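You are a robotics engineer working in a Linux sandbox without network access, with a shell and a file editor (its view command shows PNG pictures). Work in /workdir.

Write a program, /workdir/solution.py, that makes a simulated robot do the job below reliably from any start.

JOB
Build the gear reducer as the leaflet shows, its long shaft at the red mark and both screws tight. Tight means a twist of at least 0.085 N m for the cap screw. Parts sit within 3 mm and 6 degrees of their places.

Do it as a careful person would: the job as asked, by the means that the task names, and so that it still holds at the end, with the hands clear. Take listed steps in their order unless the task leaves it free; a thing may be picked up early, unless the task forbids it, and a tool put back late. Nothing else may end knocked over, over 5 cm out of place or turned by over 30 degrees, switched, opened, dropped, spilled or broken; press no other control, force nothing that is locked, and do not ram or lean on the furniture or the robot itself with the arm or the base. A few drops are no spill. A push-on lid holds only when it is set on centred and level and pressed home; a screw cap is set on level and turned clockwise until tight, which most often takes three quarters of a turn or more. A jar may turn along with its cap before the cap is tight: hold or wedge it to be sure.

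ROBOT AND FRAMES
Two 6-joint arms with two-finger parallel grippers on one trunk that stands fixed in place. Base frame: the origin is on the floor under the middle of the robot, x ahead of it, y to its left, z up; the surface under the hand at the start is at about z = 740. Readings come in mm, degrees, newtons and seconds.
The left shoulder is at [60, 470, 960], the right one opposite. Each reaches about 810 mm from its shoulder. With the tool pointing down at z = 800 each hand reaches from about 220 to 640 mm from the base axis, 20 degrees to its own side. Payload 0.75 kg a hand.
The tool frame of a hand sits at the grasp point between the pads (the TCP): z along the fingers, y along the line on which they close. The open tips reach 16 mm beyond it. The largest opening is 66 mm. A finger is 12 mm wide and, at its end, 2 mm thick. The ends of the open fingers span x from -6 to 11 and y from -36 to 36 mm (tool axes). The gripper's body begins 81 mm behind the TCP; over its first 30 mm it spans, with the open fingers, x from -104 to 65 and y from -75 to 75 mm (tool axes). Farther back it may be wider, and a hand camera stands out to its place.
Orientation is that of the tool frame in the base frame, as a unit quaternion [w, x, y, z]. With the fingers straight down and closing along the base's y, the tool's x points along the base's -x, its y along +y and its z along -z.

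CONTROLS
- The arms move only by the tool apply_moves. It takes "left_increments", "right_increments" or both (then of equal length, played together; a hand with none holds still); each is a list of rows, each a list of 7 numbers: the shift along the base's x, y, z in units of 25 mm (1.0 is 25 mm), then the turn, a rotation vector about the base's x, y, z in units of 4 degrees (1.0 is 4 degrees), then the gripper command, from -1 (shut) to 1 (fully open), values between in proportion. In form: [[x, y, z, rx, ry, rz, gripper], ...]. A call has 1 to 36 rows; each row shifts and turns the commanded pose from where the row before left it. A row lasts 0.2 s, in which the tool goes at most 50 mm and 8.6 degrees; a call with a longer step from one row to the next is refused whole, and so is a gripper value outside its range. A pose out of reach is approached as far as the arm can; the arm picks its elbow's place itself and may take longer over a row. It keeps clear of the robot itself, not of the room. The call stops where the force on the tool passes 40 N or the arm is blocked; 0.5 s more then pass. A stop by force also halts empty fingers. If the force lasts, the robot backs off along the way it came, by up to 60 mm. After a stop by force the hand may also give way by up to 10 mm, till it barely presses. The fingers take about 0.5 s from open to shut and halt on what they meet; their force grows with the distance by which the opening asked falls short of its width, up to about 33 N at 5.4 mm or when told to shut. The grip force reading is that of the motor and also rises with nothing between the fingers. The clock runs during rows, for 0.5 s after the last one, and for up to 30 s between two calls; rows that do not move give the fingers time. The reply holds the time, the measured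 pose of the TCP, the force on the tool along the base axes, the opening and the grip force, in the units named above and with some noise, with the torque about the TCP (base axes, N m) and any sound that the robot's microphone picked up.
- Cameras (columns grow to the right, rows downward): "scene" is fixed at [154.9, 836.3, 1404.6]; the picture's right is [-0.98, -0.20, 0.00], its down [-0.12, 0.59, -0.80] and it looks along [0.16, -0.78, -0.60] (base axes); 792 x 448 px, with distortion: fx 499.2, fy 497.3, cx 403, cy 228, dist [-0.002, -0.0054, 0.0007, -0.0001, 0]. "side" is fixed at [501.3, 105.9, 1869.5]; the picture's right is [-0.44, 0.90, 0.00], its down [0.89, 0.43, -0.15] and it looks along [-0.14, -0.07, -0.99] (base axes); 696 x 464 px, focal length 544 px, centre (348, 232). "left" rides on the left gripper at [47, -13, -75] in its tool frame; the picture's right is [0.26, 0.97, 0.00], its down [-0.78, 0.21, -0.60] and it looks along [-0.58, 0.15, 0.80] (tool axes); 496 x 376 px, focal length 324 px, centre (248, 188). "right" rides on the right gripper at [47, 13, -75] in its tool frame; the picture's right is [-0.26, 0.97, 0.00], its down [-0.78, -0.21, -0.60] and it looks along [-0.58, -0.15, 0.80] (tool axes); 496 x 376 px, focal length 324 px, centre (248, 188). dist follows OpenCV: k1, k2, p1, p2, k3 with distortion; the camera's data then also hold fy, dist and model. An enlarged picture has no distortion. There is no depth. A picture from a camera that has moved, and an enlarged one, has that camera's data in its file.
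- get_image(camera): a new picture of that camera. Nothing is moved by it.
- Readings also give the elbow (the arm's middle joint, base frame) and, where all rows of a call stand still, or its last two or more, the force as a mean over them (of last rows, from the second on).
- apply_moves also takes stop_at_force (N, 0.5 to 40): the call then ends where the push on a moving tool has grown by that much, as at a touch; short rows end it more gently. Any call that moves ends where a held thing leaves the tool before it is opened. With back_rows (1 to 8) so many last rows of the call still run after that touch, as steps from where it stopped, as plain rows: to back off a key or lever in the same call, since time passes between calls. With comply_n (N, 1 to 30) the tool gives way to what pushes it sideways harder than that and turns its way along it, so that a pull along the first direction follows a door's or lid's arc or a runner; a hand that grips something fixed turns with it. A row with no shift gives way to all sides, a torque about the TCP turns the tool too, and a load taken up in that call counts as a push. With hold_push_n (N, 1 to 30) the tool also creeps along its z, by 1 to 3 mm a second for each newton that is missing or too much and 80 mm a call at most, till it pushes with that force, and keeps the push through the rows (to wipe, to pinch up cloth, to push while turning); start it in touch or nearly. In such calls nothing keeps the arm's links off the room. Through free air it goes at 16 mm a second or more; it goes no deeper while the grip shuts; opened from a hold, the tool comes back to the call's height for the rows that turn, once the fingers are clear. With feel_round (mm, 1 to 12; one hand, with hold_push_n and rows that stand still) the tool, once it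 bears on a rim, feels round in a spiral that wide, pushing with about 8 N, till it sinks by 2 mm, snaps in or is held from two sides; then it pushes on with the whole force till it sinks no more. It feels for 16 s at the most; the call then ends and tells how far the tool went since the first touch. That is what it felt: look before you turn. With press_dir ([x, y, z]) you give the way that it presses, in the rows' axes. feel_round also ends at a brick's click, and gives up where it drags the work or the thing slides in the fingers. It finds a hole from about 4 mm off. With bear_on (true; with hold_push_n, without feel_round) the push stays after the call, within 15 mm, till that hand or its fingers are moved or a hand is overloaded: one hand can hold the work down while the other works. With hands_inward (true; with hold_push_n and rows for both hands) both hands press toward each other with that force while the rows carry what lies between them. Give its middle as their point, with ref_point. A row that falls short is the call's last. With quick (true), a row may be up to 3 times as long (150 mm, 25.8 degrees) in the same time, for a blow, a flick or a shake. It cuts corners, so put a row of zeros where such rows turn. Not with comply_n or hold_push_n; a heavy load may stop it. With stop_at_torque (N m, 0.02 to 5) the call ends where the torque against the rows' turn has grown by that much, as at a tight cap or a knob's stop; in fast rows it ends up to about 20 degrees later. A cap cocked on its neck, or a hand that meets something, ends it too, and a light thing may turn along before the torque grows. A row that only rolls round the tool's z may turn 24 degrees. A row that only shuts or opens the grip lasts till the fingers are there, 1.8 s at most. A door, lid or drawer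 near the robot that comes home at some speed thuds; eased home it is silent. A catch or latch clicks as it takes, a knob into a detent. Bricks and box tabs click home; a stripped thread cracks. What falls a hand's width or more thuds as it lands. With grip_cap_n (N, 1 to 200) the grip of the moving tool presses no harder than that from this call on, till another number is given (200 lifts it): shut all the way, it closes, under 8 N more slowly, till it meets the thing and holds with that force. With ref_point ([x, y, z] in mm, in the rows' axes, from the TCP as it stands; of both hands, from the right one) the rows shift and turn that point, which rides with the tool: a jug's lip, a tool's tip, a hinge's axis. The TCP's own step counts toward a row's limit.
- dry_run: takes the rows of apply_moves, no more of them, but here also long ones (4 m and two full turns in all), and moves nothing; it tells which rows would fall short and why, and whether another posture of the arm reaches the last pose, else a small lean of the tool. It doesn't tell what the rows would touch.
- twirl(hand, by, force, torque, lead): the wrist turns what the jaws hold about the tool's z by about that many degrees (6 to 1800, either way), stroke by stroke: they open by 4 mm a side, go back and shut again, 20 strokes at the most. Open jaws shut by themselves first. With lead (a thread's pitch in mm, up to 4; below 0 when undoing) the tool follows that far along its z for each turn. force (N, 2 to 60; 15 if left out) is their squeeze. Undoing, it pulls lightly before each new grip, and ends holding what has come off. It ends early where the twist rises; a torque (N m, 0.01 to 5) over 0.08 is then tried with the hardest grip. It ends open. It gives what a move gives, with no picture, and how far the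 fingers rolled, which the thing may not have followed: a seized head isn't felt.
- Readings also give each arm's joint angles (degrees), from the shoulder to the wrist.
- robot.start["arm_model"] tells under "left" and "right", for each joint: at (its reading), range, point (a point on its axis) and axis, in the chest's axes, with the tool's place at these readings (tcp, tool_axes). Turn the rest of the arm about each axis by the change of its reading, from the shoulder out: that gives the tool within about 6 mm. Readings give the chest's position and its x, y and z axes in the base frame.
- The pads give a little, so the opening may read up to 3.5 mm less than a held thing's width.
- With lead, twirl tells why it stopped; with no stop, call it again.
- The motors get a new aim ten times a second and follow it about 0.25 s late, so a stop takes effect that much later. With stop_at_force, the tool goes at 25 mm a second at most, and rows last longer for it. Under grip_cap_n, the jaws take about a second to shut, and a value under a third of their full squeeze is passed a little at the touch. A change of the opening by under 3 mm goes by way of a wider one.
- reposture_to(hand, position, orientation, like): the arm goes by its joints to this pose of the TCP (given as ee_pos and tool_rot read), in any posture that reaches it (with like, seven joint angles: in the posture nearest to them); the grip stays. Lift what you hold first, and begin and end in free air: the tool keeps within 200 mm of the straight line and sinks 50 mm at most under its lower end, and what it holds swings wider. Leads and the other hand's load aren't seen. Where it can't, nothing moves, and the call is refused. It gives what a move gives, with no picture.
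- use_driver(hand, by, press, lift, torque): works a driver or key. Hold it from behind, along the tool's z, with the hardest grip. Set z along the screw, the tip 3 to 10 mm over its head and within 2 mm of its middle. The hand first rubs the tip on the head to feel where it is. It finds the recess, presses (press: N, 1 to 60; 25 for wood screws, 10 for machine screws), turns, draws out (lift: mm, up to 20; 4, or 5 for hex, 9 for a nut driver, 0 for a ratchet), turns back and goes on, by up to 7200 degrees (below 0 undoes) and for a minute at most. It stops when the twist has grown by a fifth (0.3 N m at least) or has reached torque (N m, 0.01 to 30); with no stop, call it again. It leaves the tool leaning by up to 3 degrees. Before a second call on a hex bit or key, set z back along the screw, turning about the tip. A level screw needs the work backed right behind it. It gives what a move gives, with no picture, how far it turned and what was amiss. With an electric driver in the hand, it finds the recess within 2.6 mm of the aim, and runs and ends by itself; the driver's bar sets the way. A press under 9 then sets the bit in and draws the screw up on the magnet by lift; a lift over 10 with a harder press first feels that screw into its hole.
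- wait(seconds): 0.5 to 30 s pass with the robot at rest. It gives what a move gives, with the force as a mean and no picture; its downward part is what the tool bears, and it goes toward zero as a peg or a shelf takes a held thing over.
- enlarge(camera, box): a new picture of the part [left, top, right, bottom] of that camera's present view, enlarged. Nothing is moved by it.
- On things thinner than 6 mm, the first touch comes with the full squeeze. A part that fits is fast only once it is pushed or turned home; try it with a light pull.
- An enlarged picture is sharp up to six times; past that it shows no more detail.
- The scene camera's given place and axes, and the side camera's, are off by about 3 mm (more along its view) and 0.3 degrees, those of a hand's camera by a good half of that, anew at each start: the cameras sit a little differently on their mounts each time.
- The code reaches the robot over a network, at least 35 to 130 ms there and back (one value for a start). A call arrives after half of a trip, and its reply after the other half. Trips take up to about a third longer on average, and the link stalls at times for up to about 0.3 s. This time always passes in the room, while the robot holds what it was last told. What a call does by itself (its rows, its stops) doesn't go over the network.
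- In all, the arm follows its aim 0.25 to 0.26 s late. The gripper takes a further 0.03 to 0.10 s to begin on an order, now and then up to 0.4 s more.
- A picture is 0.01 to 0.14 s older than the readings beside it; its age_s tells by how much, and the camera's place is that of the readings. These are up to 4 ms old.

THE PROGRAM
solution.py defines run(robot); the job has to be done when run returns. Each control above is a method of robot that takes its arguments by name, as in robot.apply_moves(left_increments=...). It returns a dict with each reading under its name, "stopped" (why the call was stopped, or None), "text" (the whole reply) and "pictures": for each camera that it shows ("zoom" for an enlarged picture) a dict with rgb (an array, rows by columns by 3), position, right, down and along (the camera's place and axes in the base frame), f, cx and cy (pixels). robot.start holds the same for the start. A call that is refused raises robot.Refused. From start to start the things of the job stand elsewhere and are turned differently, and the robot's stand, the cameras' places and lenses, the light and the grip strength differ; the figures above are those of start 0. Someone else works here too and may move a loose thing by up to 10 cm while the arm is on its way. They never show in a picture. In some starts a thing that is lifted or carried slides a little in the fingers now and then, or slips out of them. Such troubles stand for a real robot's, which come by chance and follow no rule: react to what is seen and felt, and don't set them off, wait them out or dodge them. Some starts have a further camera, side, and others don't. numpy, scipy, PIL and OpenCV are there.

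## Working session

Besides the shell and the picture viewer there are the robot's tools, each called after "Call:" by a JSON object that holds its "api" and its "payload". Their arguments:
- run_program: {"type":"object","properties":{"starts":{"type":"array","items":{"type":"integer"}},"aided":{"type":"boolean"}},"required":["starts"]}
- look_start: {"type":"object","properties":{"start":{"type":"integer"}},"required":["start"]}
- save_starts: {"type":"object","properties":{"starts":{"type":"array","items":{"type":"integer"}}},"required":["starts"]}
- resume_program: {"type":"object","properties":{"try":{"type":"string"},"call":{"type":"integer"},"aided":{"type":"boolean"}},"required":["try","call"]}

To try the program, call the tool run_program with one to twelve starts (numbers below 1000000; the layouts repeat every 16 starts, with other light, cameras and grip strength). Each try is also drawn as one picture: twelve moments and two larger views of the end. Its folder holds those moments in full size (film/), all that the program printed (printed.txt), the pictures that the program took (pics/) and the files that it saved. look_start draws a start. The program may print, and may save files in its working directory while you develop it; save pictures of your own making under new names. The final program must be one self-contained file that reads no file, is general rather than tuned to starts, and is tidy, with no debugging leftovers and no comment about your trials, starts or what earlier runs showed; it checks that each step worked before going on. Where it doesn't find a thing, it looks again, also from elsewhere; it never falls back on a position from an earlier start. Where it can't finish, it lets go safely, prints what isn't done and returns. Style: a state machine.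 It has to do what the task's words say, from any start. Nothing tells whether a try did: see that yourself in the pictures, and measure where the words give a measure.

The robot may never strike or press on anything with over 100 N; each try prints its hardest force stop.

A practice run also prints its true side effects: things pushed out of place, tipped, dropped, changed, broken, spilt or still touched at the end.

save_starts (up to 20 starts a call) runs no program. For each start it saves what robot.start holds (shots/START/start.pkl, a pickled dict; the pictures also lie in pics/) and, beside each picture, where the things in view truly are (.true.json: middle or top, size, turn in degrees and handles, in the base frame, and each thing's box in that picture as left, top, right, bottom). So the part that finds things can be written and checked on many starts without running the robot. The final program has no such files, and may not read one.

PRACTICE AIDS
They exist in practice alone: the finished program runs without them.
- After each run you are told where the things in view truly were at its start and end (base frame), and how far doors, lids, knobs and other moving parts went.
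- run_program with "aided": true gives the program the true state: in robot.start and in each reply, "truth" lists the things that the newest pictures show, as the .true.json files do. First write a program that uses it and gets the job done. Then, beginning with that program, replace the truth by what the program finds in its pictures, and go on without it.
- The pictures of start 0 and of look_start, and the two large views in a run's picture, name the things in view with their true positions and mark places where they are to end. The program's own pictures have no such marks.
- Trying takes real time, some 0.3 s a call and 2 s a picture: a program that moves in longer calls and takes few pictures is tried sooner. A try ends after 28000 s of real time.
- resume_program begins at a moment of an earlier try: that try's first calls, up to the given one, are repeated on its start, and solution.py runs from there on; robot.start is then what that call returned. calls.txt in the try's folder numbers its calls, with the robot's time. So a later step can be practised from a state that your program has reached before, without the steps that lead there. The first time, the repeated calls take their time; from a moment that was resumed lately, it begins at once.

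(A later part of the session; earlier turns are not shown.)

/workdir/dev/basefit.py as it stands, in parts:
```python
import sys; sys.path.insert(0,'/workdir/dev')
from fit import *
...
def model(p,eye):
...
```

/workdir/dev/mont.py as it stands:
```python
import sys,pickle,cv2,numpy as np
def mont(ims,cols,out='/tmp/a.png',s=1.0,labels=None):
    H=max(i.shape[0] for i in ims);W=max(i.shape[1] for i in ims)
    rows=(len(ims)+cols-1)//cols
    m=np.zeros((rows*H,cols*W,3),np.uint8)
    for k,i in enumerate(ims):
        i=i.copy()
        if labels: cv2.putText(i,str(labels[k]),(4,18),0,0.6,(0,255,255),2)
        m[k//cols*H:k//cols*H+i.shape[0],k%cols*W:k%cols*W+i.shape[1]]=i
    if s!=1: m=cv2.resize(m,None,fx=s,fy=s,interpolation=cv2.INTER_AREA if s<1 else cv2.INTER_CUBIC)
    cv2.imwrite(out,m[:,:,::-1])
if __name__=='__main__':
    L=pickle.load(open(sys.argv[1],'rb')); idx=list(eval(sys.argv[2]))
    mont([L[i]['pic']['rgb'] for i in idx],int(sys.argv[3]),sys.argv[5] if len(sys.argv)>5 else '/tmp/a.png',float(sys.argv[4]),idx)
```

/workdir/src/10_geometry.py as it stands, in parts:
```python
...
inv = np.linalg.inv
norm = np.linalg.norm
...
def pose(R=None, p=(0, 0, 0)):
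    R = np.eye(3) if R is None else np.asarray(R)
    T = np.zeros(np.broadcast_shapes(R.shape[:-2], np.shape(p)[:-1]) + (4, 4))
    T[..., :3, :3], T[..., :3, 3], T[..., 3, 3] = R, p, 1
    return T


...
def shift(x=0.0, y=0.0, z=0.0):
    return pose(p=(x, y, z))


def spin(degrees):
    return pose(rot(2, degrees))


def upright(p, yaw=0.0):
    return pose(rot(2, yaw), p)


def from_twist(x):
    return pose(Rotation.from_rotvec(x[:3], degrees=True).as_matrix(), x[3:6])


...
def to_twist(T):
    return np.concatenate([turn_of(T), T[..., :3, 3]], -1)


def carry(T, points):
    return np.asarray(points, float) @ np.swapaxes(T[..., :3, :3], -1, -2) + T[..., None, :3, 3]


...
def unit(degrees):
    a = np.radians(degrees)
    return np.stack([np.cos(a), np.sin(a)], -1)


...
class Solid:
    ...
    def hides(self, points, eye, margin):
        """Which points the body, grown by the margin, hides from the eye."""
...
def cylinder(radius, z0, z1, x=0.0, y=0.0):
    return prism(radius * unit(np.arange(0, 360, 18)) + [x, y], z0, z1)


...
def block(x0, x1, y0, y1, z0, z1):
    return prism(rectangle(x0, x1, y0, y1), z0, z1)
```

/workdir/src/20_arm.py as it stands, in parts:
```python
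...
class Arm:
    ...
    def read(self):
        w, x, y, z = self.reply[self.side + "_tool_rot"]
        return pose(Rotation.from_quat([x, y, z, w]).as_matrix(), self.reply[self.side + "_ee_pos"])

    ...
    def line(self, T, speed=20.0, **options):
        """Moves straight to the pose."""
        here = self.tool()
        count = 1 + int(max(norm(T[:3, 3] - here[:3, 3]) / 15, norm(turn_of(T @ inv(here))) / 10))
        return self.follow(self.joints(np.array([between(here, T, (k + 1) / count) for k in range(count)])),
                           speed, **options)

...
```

View /tmp/a.png

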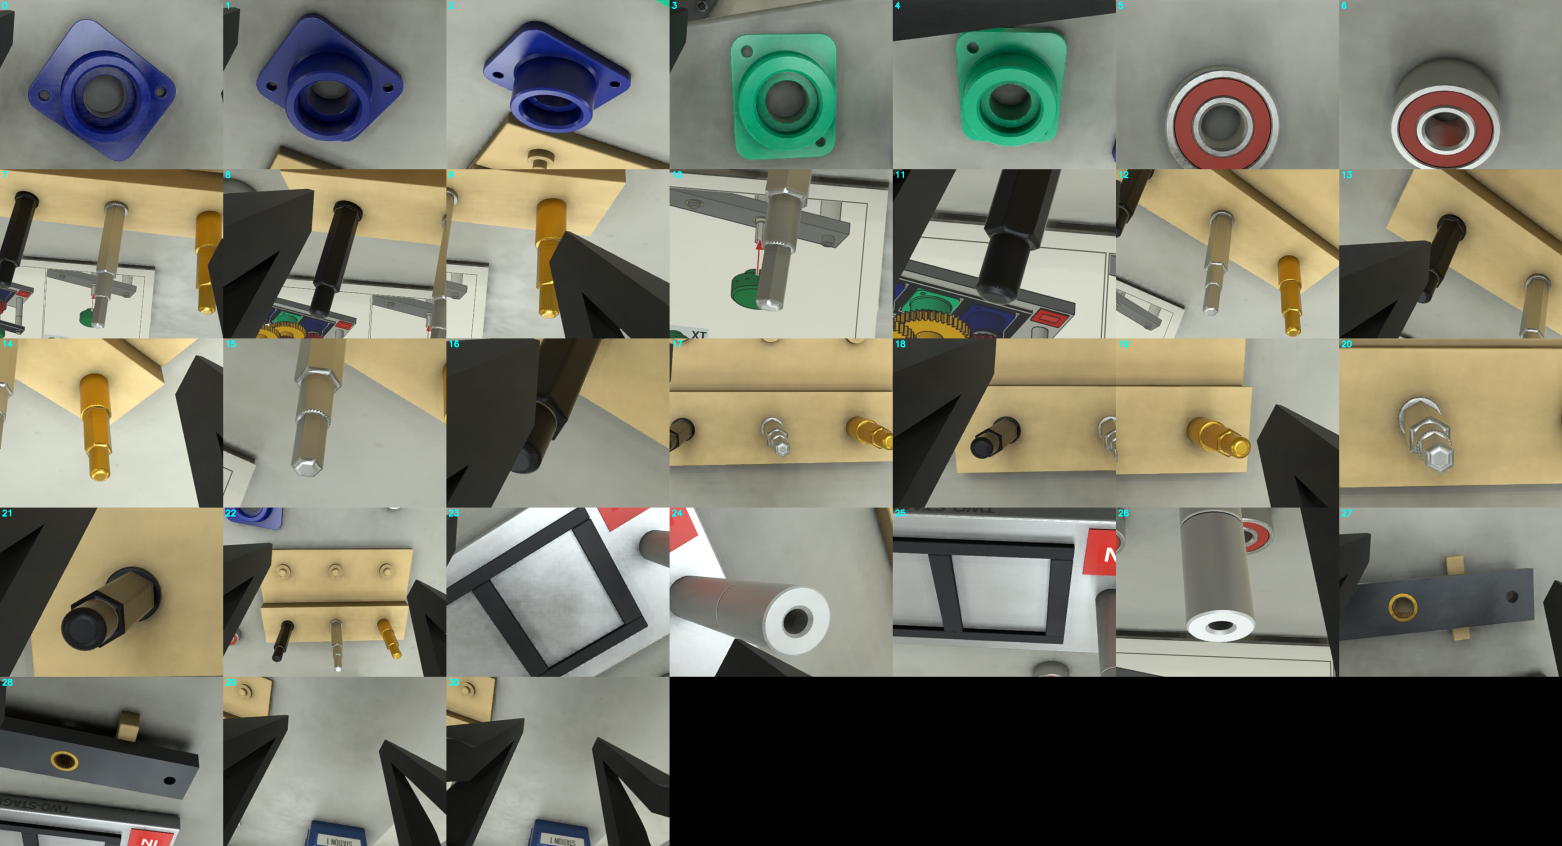

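```bash
cd /workdir; cat > src/30_edges.py <<'E'


# ---------------------------------------------------------------- fitting edge models to pictures
# An edge sample is a row of twelve numbers: point, tangent, outward direction, and the change of colour
# that is expected on going outward (zeros for any change).

ANY, LIGHTER, DARKER = np.zeros(3), np.full(3, 0.577), np.full(3, -0.577)
OFF_RED, OFF_GREEN = np.array([-0.82, 0.41, 0.41]), np.array([0.75, -0.65, -0.1])
OFF_BLUE, OFF_YELLOW = np.array([0.5, 0.3, -0.8]), np.array([-0.55, -0.25, 0.8])


def samples(points, tangents, outward, change):
    return np.hstack(np.broadcast_arrays(np.asarray(points, float), tangents, outward, change))


def segment(a, b, outward, change, count):
    a, b = np.asarray(a, float), np.asarray(b, float)
    share = (np.arange(count)[:, None] + 1) / (count + 1)
    return samples(a + (b - a) * share, (b - a) / norm(b - a), outward, change)


def circle(radius, z, change, count=32, x=0.0, y=0.0):
    out = np.c_[unit(np.arange(count) * 360 / count), np.zeros(count)]
    return samples(radius * out + [x, y, z], np.cross([0, 0, 1], out), out, change)


def flanks(eye, radius, z0, z1, change, count=8, x=0.0, y=0.0):
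    """The two straight outlines of a cylinder."""
    toward = eye[:2] - [x, y]
    heading = np.degrees(np.arctan2(toward[1], toward[0]))
    spread = np.degrees(np.arccos(min(radius / max(norm(toward), 1e-6), 1)))
    return np.vstack([segment([*(radius * out + [x, y]), z0], [*(radius * out + [x, y]), z1], [*out, 0], change, count)
                      for out in unit([heading - spread, heading + spread])])


def contour(eye, outline, z0, z1, change, step=5.0, hole=False):
    """The outline of an upright prism or hole: its foot where the wall faces the eye, elsewhere its top."""
    side = np.roll(outline, -1, axis=0) - outline
    length = norm(side, axis=1)
    counts = np.ceil(length / step).astype(int)
    index = np.repeat(np.arange(len(outline)), counts)
    share = (np.arange(len(index)) - np.repeat(np.cumsum(counts) - counts, counts) + 1) / (counts[index] + 1)
    points, along = outline[index] + side[index] * share[:, None], (side / length[:, None])[index]
    out = along[:, ::-1] * ([-1, 1] if hole else [1, -1])
    z = np.where(((eye[:2] - points) * out).sum(1) > 0, z0, z1)
    return samples(np.c_[points, z], np.c_[along, 0 * z], np.c_[out, 0 * z], change)


def cylinder_outline(eye, radius, z0, z1, change, count=32):
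    return contour(eye, radius / np.cos(np.pi / count) * unit(np.arange(count) * 360 / count), z0, z1, change, 99)


def hexagon(across_flats):
    return across_flats / np.sqrt(3) * unit(np.arange(0, 360, 60))


class View:
    """A picture with its camera's pose."""

    def __init__(self, picture, T):
        self.T = T
        self.rgb = picture["rgb"]
        self.focal, self.centre = picture["f"], np.array([picture["cx"], picture["cy"]]) - 0.5
        self.size = np.array(self.rgb.shape[1::-1])
        self.smooth = cv2.GaussianBlur(self.rgb.astype(np.float32), (0, 0), 0.7)

    def project(self, points):
        """Pixels of points given in the camera's frame."""
        return points[..., :2] / np.maximum(points[..., 2:], 1e-3) * self.focal + self.centre

    def pixels(self, points):
        return self.project(carry(inv(self.T), points))

    def inside(self, pixels, border=3):
        return ((pixels > border) & (pixels < self.size - 1 - border)).all(-1)

    def rays(self, pixels):
        pixels = np.asarray(pixels, float)
        return np.concatenate([(pixels - self.centre) / self.focal, np.ones(pixels.shape[:-1] + (1,))], -1) @ self.T[:3, :3].T

    def on_level(self, pixels, z):
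        rays = self.rays(pixels)
        return self.T[:3, 3] + rays * (z - self.T[2, 3]) / np.minimum(rays[..., 2:], -1e-6)

    def colours(self, pixels):
        pixels = pixels.astype(np.float32)
        return cv2.remap(self.smooth, pixels[..., 0], pixels[..., 1], cv2.INTER_LINEAR, borderMode=cv2.BORDER_REPLICATE)

    def normals(self, T, edges):
        """Pixels and outward pixel directions of the edges of a model whose pose in the camera's frame is T."""
        pixels = self.project(carry(T, edges[:, :3]))
        along, out = (self.project(carry(T, edges[:, :3] + 0.05 * edges[:, k:k + 3])) - pixels for k in (3, 6))
        normal = along[..., ::-1] * [-1, 1] / (norm(along, axis=-1, keepdims=True) + 1e-12)
        return pixels, normal * np.where((normal * out).sum(-1, keepdims=True) < 0, -1, 1)

    def search(self, T, edges, reach):
        """Looks across each edge, up to reach pixels; returns the pixels found, the normals and the contrasts."""
        pixels, normal = self.normals(T, edges)
        offsets = np.arange(-np.ceil(reach) - 1.5, np.ceil(reach) + 1.6, 0.5)
        across = pixels[:, None] + normal[:, None] * offsets[:, None]
        along = (normal[:, ::-1] * [1, -1])[:, None]
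        profile = sum(self.colours(across + along * k) for k in (-1, 0, 1)) / 3
        strength, offsets = contrast(profile[:, 3:] - profile[:, :-3], edges[:, None, 9:]), offsets[2:-1] - 0.25
        left, middle, right = strength[:, :-2], strength[:, 1:-1], strength[:, 2:]
        peaks = np.where((middle >= left) & (middle >= right), np.sqrt(np.maximum(middle, 0)), 0)
        best = np.arange(len(edges)), np.argmax(peaks * np.exp(-0.5 * (offsets[1:-1] / reach) ** 2), 1)
        fraction = 0.5 * (left - right)[best] / np.minimum((left - 2 * middle + right)[best], -1e-6)
        offset = offsets[1:-1][best[1]] + 0.5 * np.clip(fraction, -1, 1)
        return pixels + normal * offset[:, None], normal, peaks[best] ** 2


def contrast(step, change):
    return np.where(change.any(-1), (step * change).sum(-1), norm(step, axis=-1) * 0.8)
E
cat > dev/shape.py <<'E'
import sys,pickle; sys.path.insert(0,'/workdir/dev')
for f in ('10_geometry','20_arm','30_edges'): exec(open(f'/workdir/src/{f}.py').read())
from scipy.optimize import least_squares
from mont import mont
np.set_printoptions(suppress=True,precision=2,linewidth=170)
def draw(v,T,E,s=1.5,im=None,col=(255,0,255)):
    if im is None: im=cv2.resize(v.rgb,None,fx=s,fy=s,interpolation=cv2.INTER_CUBIC)
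    for u in (v.project(carry(T,E[:,:3]))+.5)*s-.5:
        if abs(u).max()<1e4: cv2.circle(im,tuple(np.round(u*8).astype(int)),9,col,-1,cv2.LINE_AA,3)
    return im
def visible(E,eye,solids):
    ok=np.ones(len(E),bool)
    for s in solids: ok&=~s.hides(E[:,:3],eye,-.35)
    return ok
def shapefit(V,T0,model,p,fixed=(),yaws=(0,),reaches=(6,4,3,2,2),shift_range=60):
    Ts=[]
    for v in V:
        best=[]
        for y in yaws:
            T=inv(v.T)@T0@spin(y);E,S=model(p,inv(T)[:3,3]);E=E[visible(E,inv(T)[:3,3],S)]
            u,n=v.normals(T,E);D=np.stack(np.meshgrid(*[np.arange(-shift_range,shift_range+1,2)]*2),-1).reshape(-1,1,2)
            s=np.sqrt(np.clip(contrast(v.colours(u+D+2.5*n)-v.colours(u+D-2.5*n),E[:,9:]),0,60)).mean(1);j=s.argmax()
            best.append((s[j],shift(*(D[j,0]/v.focal*T[2,3]),0)@T))
        Ts.append(max(best,key=lambda b:b[0])[1])
    keys=[k for k in p if k not in fixed];T00=list(Ts);x=np.r_[[p[k] for k in keys],np.zeros(6*len(V))];p0=x[:len(keys)].copy()
    for it,reach in enumerate((reaches[0],)*2+tuple(reaches)):
        M=[]
        for v,T in zip(V,Ts):
            eye=inv(T)[:3,3];E,S=model(p,eye);m,n,c=v.search(T,E,reach);M.append((m,n,visible(E,eye,S)&(c>4)&v.inside(m),eye))
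        def f(x):
            q={**p,**dict(zip(keys,x))};o=[(x[:len(keys)]-p0)*(30 if it<2 else .3)]
            for i,(v,T,(m,n,ok,eye)) in enumerate(zip(V,T00,M)):
                y=x[len(keys)+6*i:][:6];E=model(q,eye,False)[0]
                o+=[((v.project(carry(T@from_twist(y),E[ok,:3]))-m[ok])*n[ok]).sum(1),y*[2,2,.05,.1,.1,.3]]
            return np.concatenate(o)
        r=least_squares(f,x,loss='cauchy',f_scale=reach/4,max_nfev=8);x=r.x
        p={**p,**dict(zip(keys,x))};Ts=[T@from_twist(x[len(keys)+6*i:][:6]) for i,T in enumerate(T00)]
    print({k:round(float(x),2) for k,x in p.items()},'med',np.median(abs(r.fun)).round(2))
    for v,T in zip(V,Ts): print('   ',to_twist(inv(T0)@v.T@T))
    ims=[]
    for v,T in zip(V,Ts):
        E,S=model(p,inv(T)[:3,3]);ims.append(draw(v,T,E[visible(E,inv(T)[:3,3],S)],1.0))
    return p,Ts,ims
def views(run,idx):
    L=pickle.load(open(f'/workdir/runs/{run}/log.pkl','rb'));return [View(L[i]['pic'],L[i]['T']) for i in idx]
def rounded(a,b,r,n=4):
    return np.vstack([np.array([sx*(a-r),sy*(b-r)])+r*unit(k*90+np.linspace(0,90,n+1)) for k,(sx,sy) in enumerate(((1,1),(-1,1),(-1,-1),(1,-1)))])
def section(v,T,r=30,z0=-3,z1=28,s=12):
    eye=inv(T)[:3,3];w=np.array([-eye[1],eye[0],0]);w/=norm(w)
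    U,Z=np.meshgrid(np.arange(-r,r,1/s),np.arange(z1,z0,-1/s))
    u=v.project(carry(T,(U[...,None]*w+Z[...,None]*[0,0,1.]).reshape(-1,3))).reshape(U.shape+(2,)).astype(np.float32)
    im=cv2.remap(v.rgb,u[...,0],u[...,1],cv2.INTER_CUBIC);im=(255*(im/255)**.7).astype(np.uint8)
    for z in range(int(np.ceil(z0)),int(z1)):
        y=int((z1-z)*s);cv2.line(im,(0,y),(14 if z%5==0 else 6,y),(255,0,255))
        if z%5==0: cv2.putText(im,str(z),(16,y+4),0,.4,(255,0,255));im[y,::6]=(255,0,255)
    for x in range(-int(r),int(r)):
        X=int((x+r)*s);cv2.line(im,(X,0),(X,14 if x%5==0 else 6),(255,0,255))
        if x%5==0: im[::6,X]=(255,0,255)
    return im
E
cat > /tmp/s1.py <<'E'
exec(open('/workdir/dev/shape.py').read())
def housing(off):
  def m(p,eye,S=True):
    E=[contour(eye,rounded(29,24,p['cr']),0,p['t'],off,20),circle(p['ro'],p['h'],ANY),circle(p['ri'],p['h'],ANY),circle(p['rb'],p['zb'],ANY),circle(p['r3'],p['z3'],ANY),flanks(eye,p['R'],p['t']+2,p['h']-2,ANY,4),
       circle(p['hr'],p['t'],-off,12,p['hx'],p['hy']),circle(p['hr'],p['t'],-off,12,-p['hx'],-p['hy']),circle(p['R'],p['h2'],ANY)]
    return np.vstack(E),[cylinder(p['R'],0,p['zb']),block(-29,29,-24,24,0,p['t'])] if S else []
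  return m
ims=[]
p,Ts,im=shapefit(views('009_start0',[0,1,2]),upright([331,263,740],75),housing(OFF_BLUE),dict(cr=8,t=4,ro=17.5,h=23,ri=14,rb=10,zb=15,r3=13.3,z3=22,R=18.5,hr=2.5,hx=22,hy=17,h2=22),yaws=(-2,0,2));ims+=im
V=views('009_start0',[0,1,2]);sec=section(V[2],Ts[2])
p,Ts,im=shapefit(views('009_start0',[3,4]),upright([241,300,740],171),housing(OFF_GREEN),dict(cr=8,t=4,ro=17.5,h=20,ri=14,rb=10,zb=15,r3=13.3,z3=19,R=18.5,hr=2.5,hx=22,hy=17,h2=19),yaws=(-2,0,2));ims+=im
def bearing(p,eye,S=True):
    return np.vstack([circle(p['r1'],12,OFF_RED),circle(p['r2'],12,-OFF_RED),circle(p['ro'],12,DARKER),circle(p['ri'],p['zi'],ANY),cylinder_outline(eye,13,.5,11.5,ANY)]),[]
p,Ts,im=shapefit(views('009_start0',[5,6]),upright([337,408,740]),bearing,dict(r1=11.2,r2=7,ro=12.7,ri=5.2,zi=11.5));ims+=im
mont([(255*(i/255)**.7).astype(np.uint8) for i in ims]+[cv2.resize(sec,(496,256))],3)
E
time python3 /tmp/s1.py
```

```text
{'cr': 7.71, 't': 4.45, 'ro': 17.76, 'h': 22.74, 'ri': 14.59, 'rb': 9.46, 'zb': 14.17, 'r3': 14.58, 'z3': 22.75, 'R': 18.57, 'hr': 2.39, 'hx': 21.56, 'hy': 16.57, 'h2': 21.91} med 0.17
    [ 0.12  0.14 -0.79  0.42 -6.61  0.63]
    [-0.02  0.12 -0.77  1.76 -6.34  0.08]
    [-0.19  0.13 -1.06  2.33 -6.78 -0.48]
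{'cr': 7.68, 't': 4.19, 'ro': 19.71, 'h': 19.61, 'ri': 14.56, 'rb': 9.47, 'zb': 13.29, 'r3': 13.45, 'z3': 18.28, 'R': 19.7, 'hr': 2.34, 'hx': 21.56, 'hy': 16.54, 'h2': 19.57} med 0.12
    [-0.19 -0.03  0.08 -7.24 -1.84  0.97]
    [-0.02 -0.08  0.09 -6.69 -2.67  0.41]
{'r1': 10.53, 'r2': 6.96, 'ro': 12.37, 'ri': 4.9, 'zi': 11.59} med 0.32
    [ 2.39  6.69 -1.5   5.95 -1.62  0.52]
    [-0.28  0.05  8.51  4.82 -1.07  5.28]
real	0m23.121s
user	0m31.378s
sys	0m0.555s
```

View /tmp/a.png

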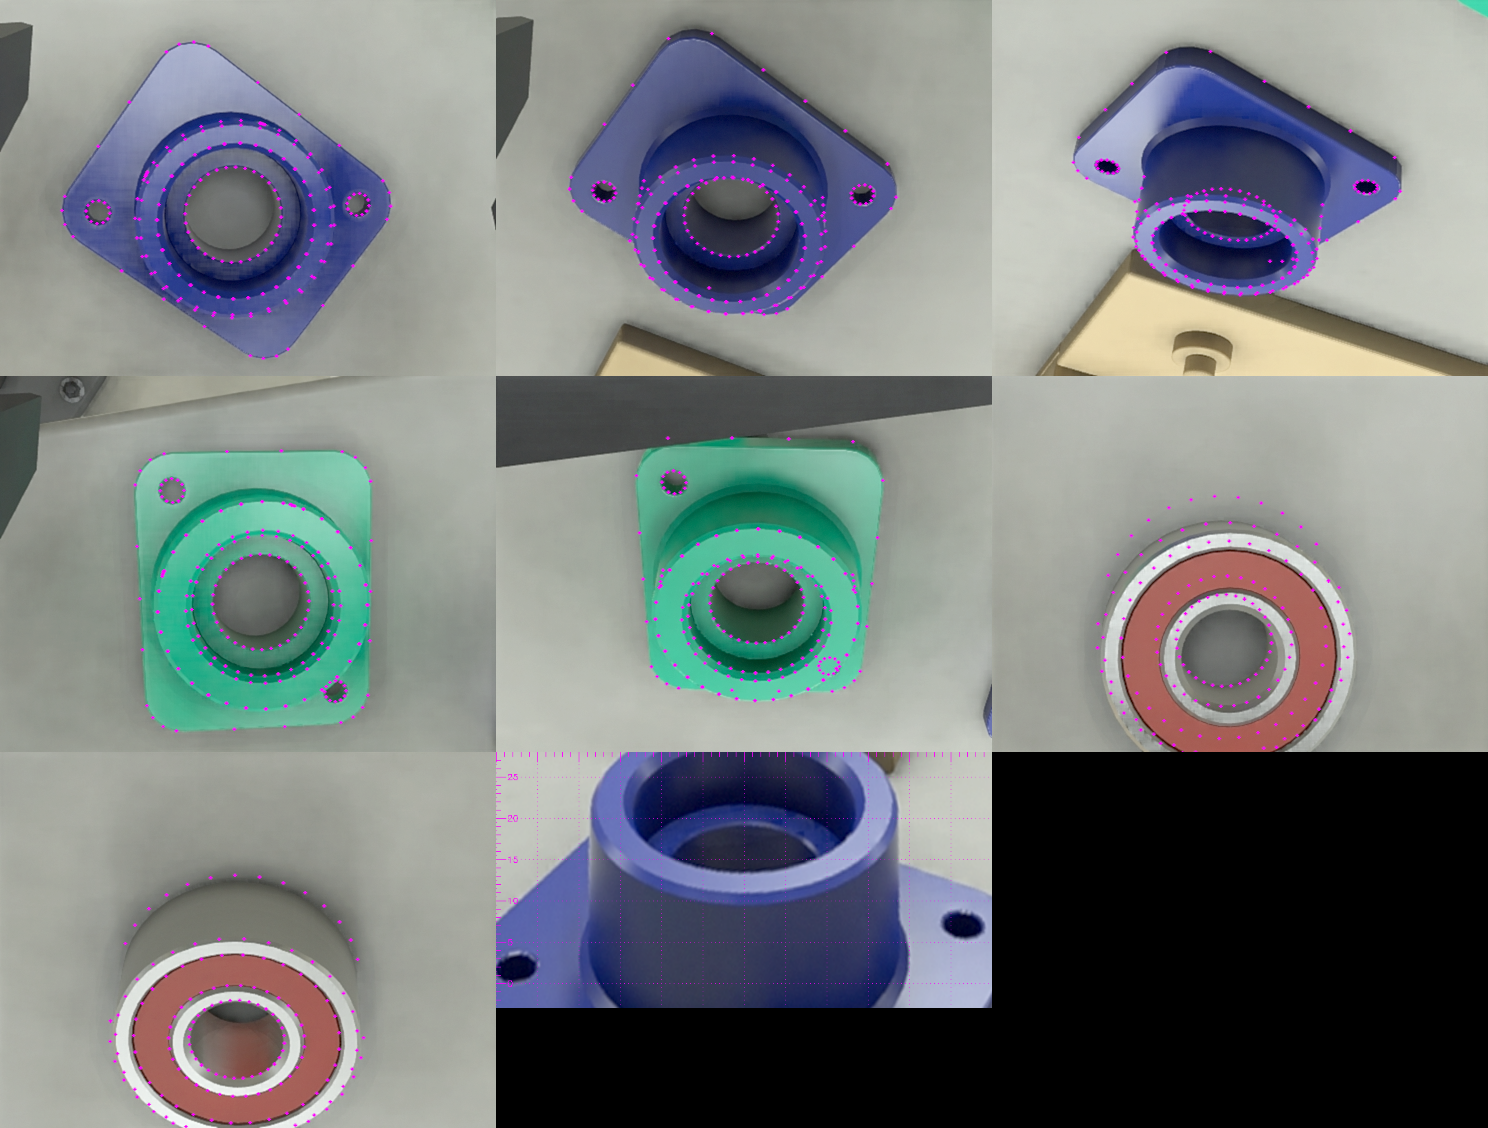

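```bash
cd /workdir
cat > /tmp/s1.py <<'E'
exec(open('/workdir/dev/shape.py').read())
ims=[]
def bearing(p,eye,S=True):
    return np.vstack([circle(p['r1'],12,OFF_RED),circle(p['r2'],12,-OFF_RED),circle(p['ro'],12,DARKER),circle(p['r3'],12,LIGHTER),circle(p['r4'],12,DARKER),circle(p['r5'],12,LIGHTER)]),[]
p,Ts,im=shapefit(views('009_start0',[5,6]),upright([343,407,740]),bearing,dict(r1=10.9,r2=6.9,ro=12.5,r3=11.1,r4=6.75,r5=5.6),fixed=['ro'],reaches=(4,3,2,1.5,1.5));ims+=im
V=views('009_start0',[5,6]);ims.append(section(V[1],Ts[1],15,-2,20,16))
def gear(n,off):
  def m(p,eye,S=True):
    R=n;a=np.arange(n)*360/n+p['ph'];d=np.degrees(1/R)
    out=np.stack([(R-2.5)*unit(a-p['w0']*d),R*unit(a-p['w1']*d),(R+p['add'])*unit(a-p['w2']*d),(R+p['add'])*unit(a+p['w2']*d),R*unit(a+p['w1']*d),(R-2.5)*unit(a+p['w0']*d)],1).reshape(-1,2)
    E=[contour(eye,out,p['t'],p['t'],DARKER,99)[np.arange(6*n)%6!=5],circle(p['hub'],p['h'],DARKER),contour(eye,hexagon(p['af']),p['h'],p['h'],DARKER,3,True)]
    return np.vstack(E),[cylinder(p['hub'],0,p['h'])] if S else []
  return m
p,Ts,im=shapefit(views('009_start0',[35,36]),upright([266,-237,740],5),gear(40,OFF_YELLOW),dict(ph=0,w0=2,w1=1.4,w2=.6,add=2,t=10,hub=14,h=22,af=12.6),fixed=['add'],yaws=np.arange(-2,3),reaches=(3,3,2,2));ims+=im
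p,Ts,im=shapefit(views('009_start0',[38,39]),upright([424,-252,740],-36),gear(20,OFF_RED),dict(ph=0,w0=1.7,w1=1.4,w2=.6,add=2,t=10,hub=14,h=22,af=12.6),fixed=['add'],yaws=np.arange(-4,5,2),reaches=(4,3,2,2));ims+=im
def wheel(p,eye,S=True):
    return np.vstack([cylinder_outline(eye,21,p['z0'],p['z1'],OFF_GREEN),circle(p['r'],22,DARKER)]),[]
V=views('009_start0',[40]);p,Ts,im=shapefit(V,upright([535,-365,740],106),wheel,dict(z0=7,z1=21,r=20));ims+=im+[section(V[0],Ts[0],25,-5,30,10)]
mont([(255*(i/255)**.8).astype(np.uint8) for i in ims],3)
E
time python3 /tmp/s1.py
```

```text
{'r1': 10.67, 'r2': 7.07, 'ro': 12.5, 'r3': 10.87, 'r4': 6.62, 'r5': 5.53} med 0.22
    [-0.02  0.04 -0.01  2.37 -0.83  4.32]
    [-0.14  0.1  -0.12  0.3  -0.09  3.65]
{'ph': 19.96, 'w0': 2.02, 'w1': 1.38, 'w2': 0.56, 'add': 2.0, 't': 10.33, 'hub': 14.04, 'h': 21.64, 'af': 12.7} med 0.07
    [  0.03  -0.14 -20.32  -0.55  -1.97  -0.46]
    [  0.06  -0.14 -20.31  -0.46  -1.19  -0.04]
{'ph': -2.38, 'w0': 2.0, 'w1': 1.51, 'w2': 0.39, 'add': 2.0, 't': 9.82, 'hub': 14.4, 'h': 21.8, 'af': 12.26} med 0.13
    [-0.1  -0.15  2.32  2.21 -1.93  0.17]
    [ 0.06 -0.12  2.3   1.73 -0.91  0.96]
{'z0': 11.57, 'z1': 22.57, 'r': 20.62} med 0.19
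    [-0.09  0.33  3.33 -4.49  1.65 -2.73]Traceback (most recent call last):
  File "/tmp/s1.py", line 18, in <module>
    V=views('009_start0',[40]);p,Ts,im=shapefit(V,upright([535,-365,740],106),wheel,dict(z0=7,z1=21,r=20));ims+=im+[section(V[0],Ts[0],25,-5,30,10)]
                                                                                                                    ~~~~~~~^^^^^^^^^^^^^^^^^^^^^^^^
  File "<string>", line 55, in section
IndexError: index 350 is out of bounds for axis 0 with size 350

real	0m8.422s
user	0m10.093s
sys	0m0.328s
```

View /tmp/a.png

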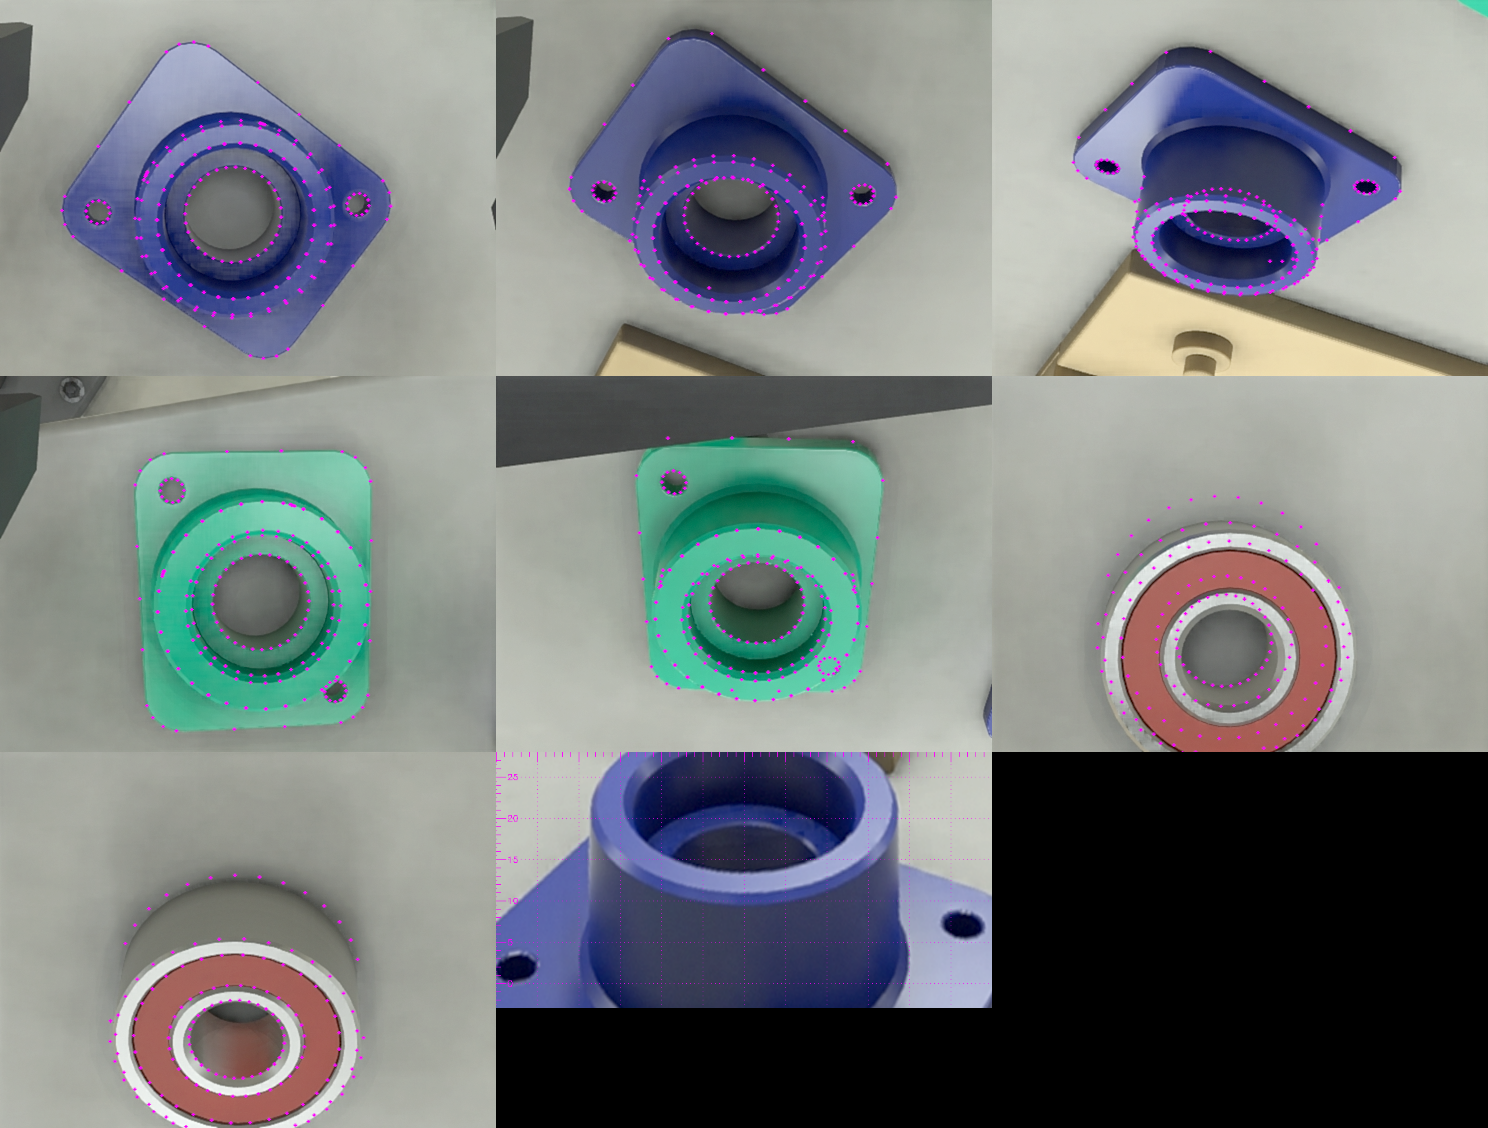

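```bash
cd /workdir; ls; ls src dev runs; wc -l src/* dev/*
```

```text
dev
pics
runs
shots
solution.py
src
start0
dev:
__pycache__
basefit.py
explore.py
fit.py
kin.py
mont.py
shape.py
test_geom.py

runs:
002_start0
003_start0
004_start0
005_start0
006_start0
007_start0
008_start0
009_start0

src:
10_geometry.py
20_arm.py
30_edges.py
    120 src/10_geometry.py
    142 src/20_arm.py
    113 src/30_edges.py
      0 dev/__pycache__
     69 dev/basefit.py
     37 dev/explore.py
     48 dev/fit.py
     17 dev/kin.py
     14 dev/mont.py
     59 dev/shape.py
     59 dev/test_geom.py
    678 totalwc: dev/__pycache__: Is a directory
```

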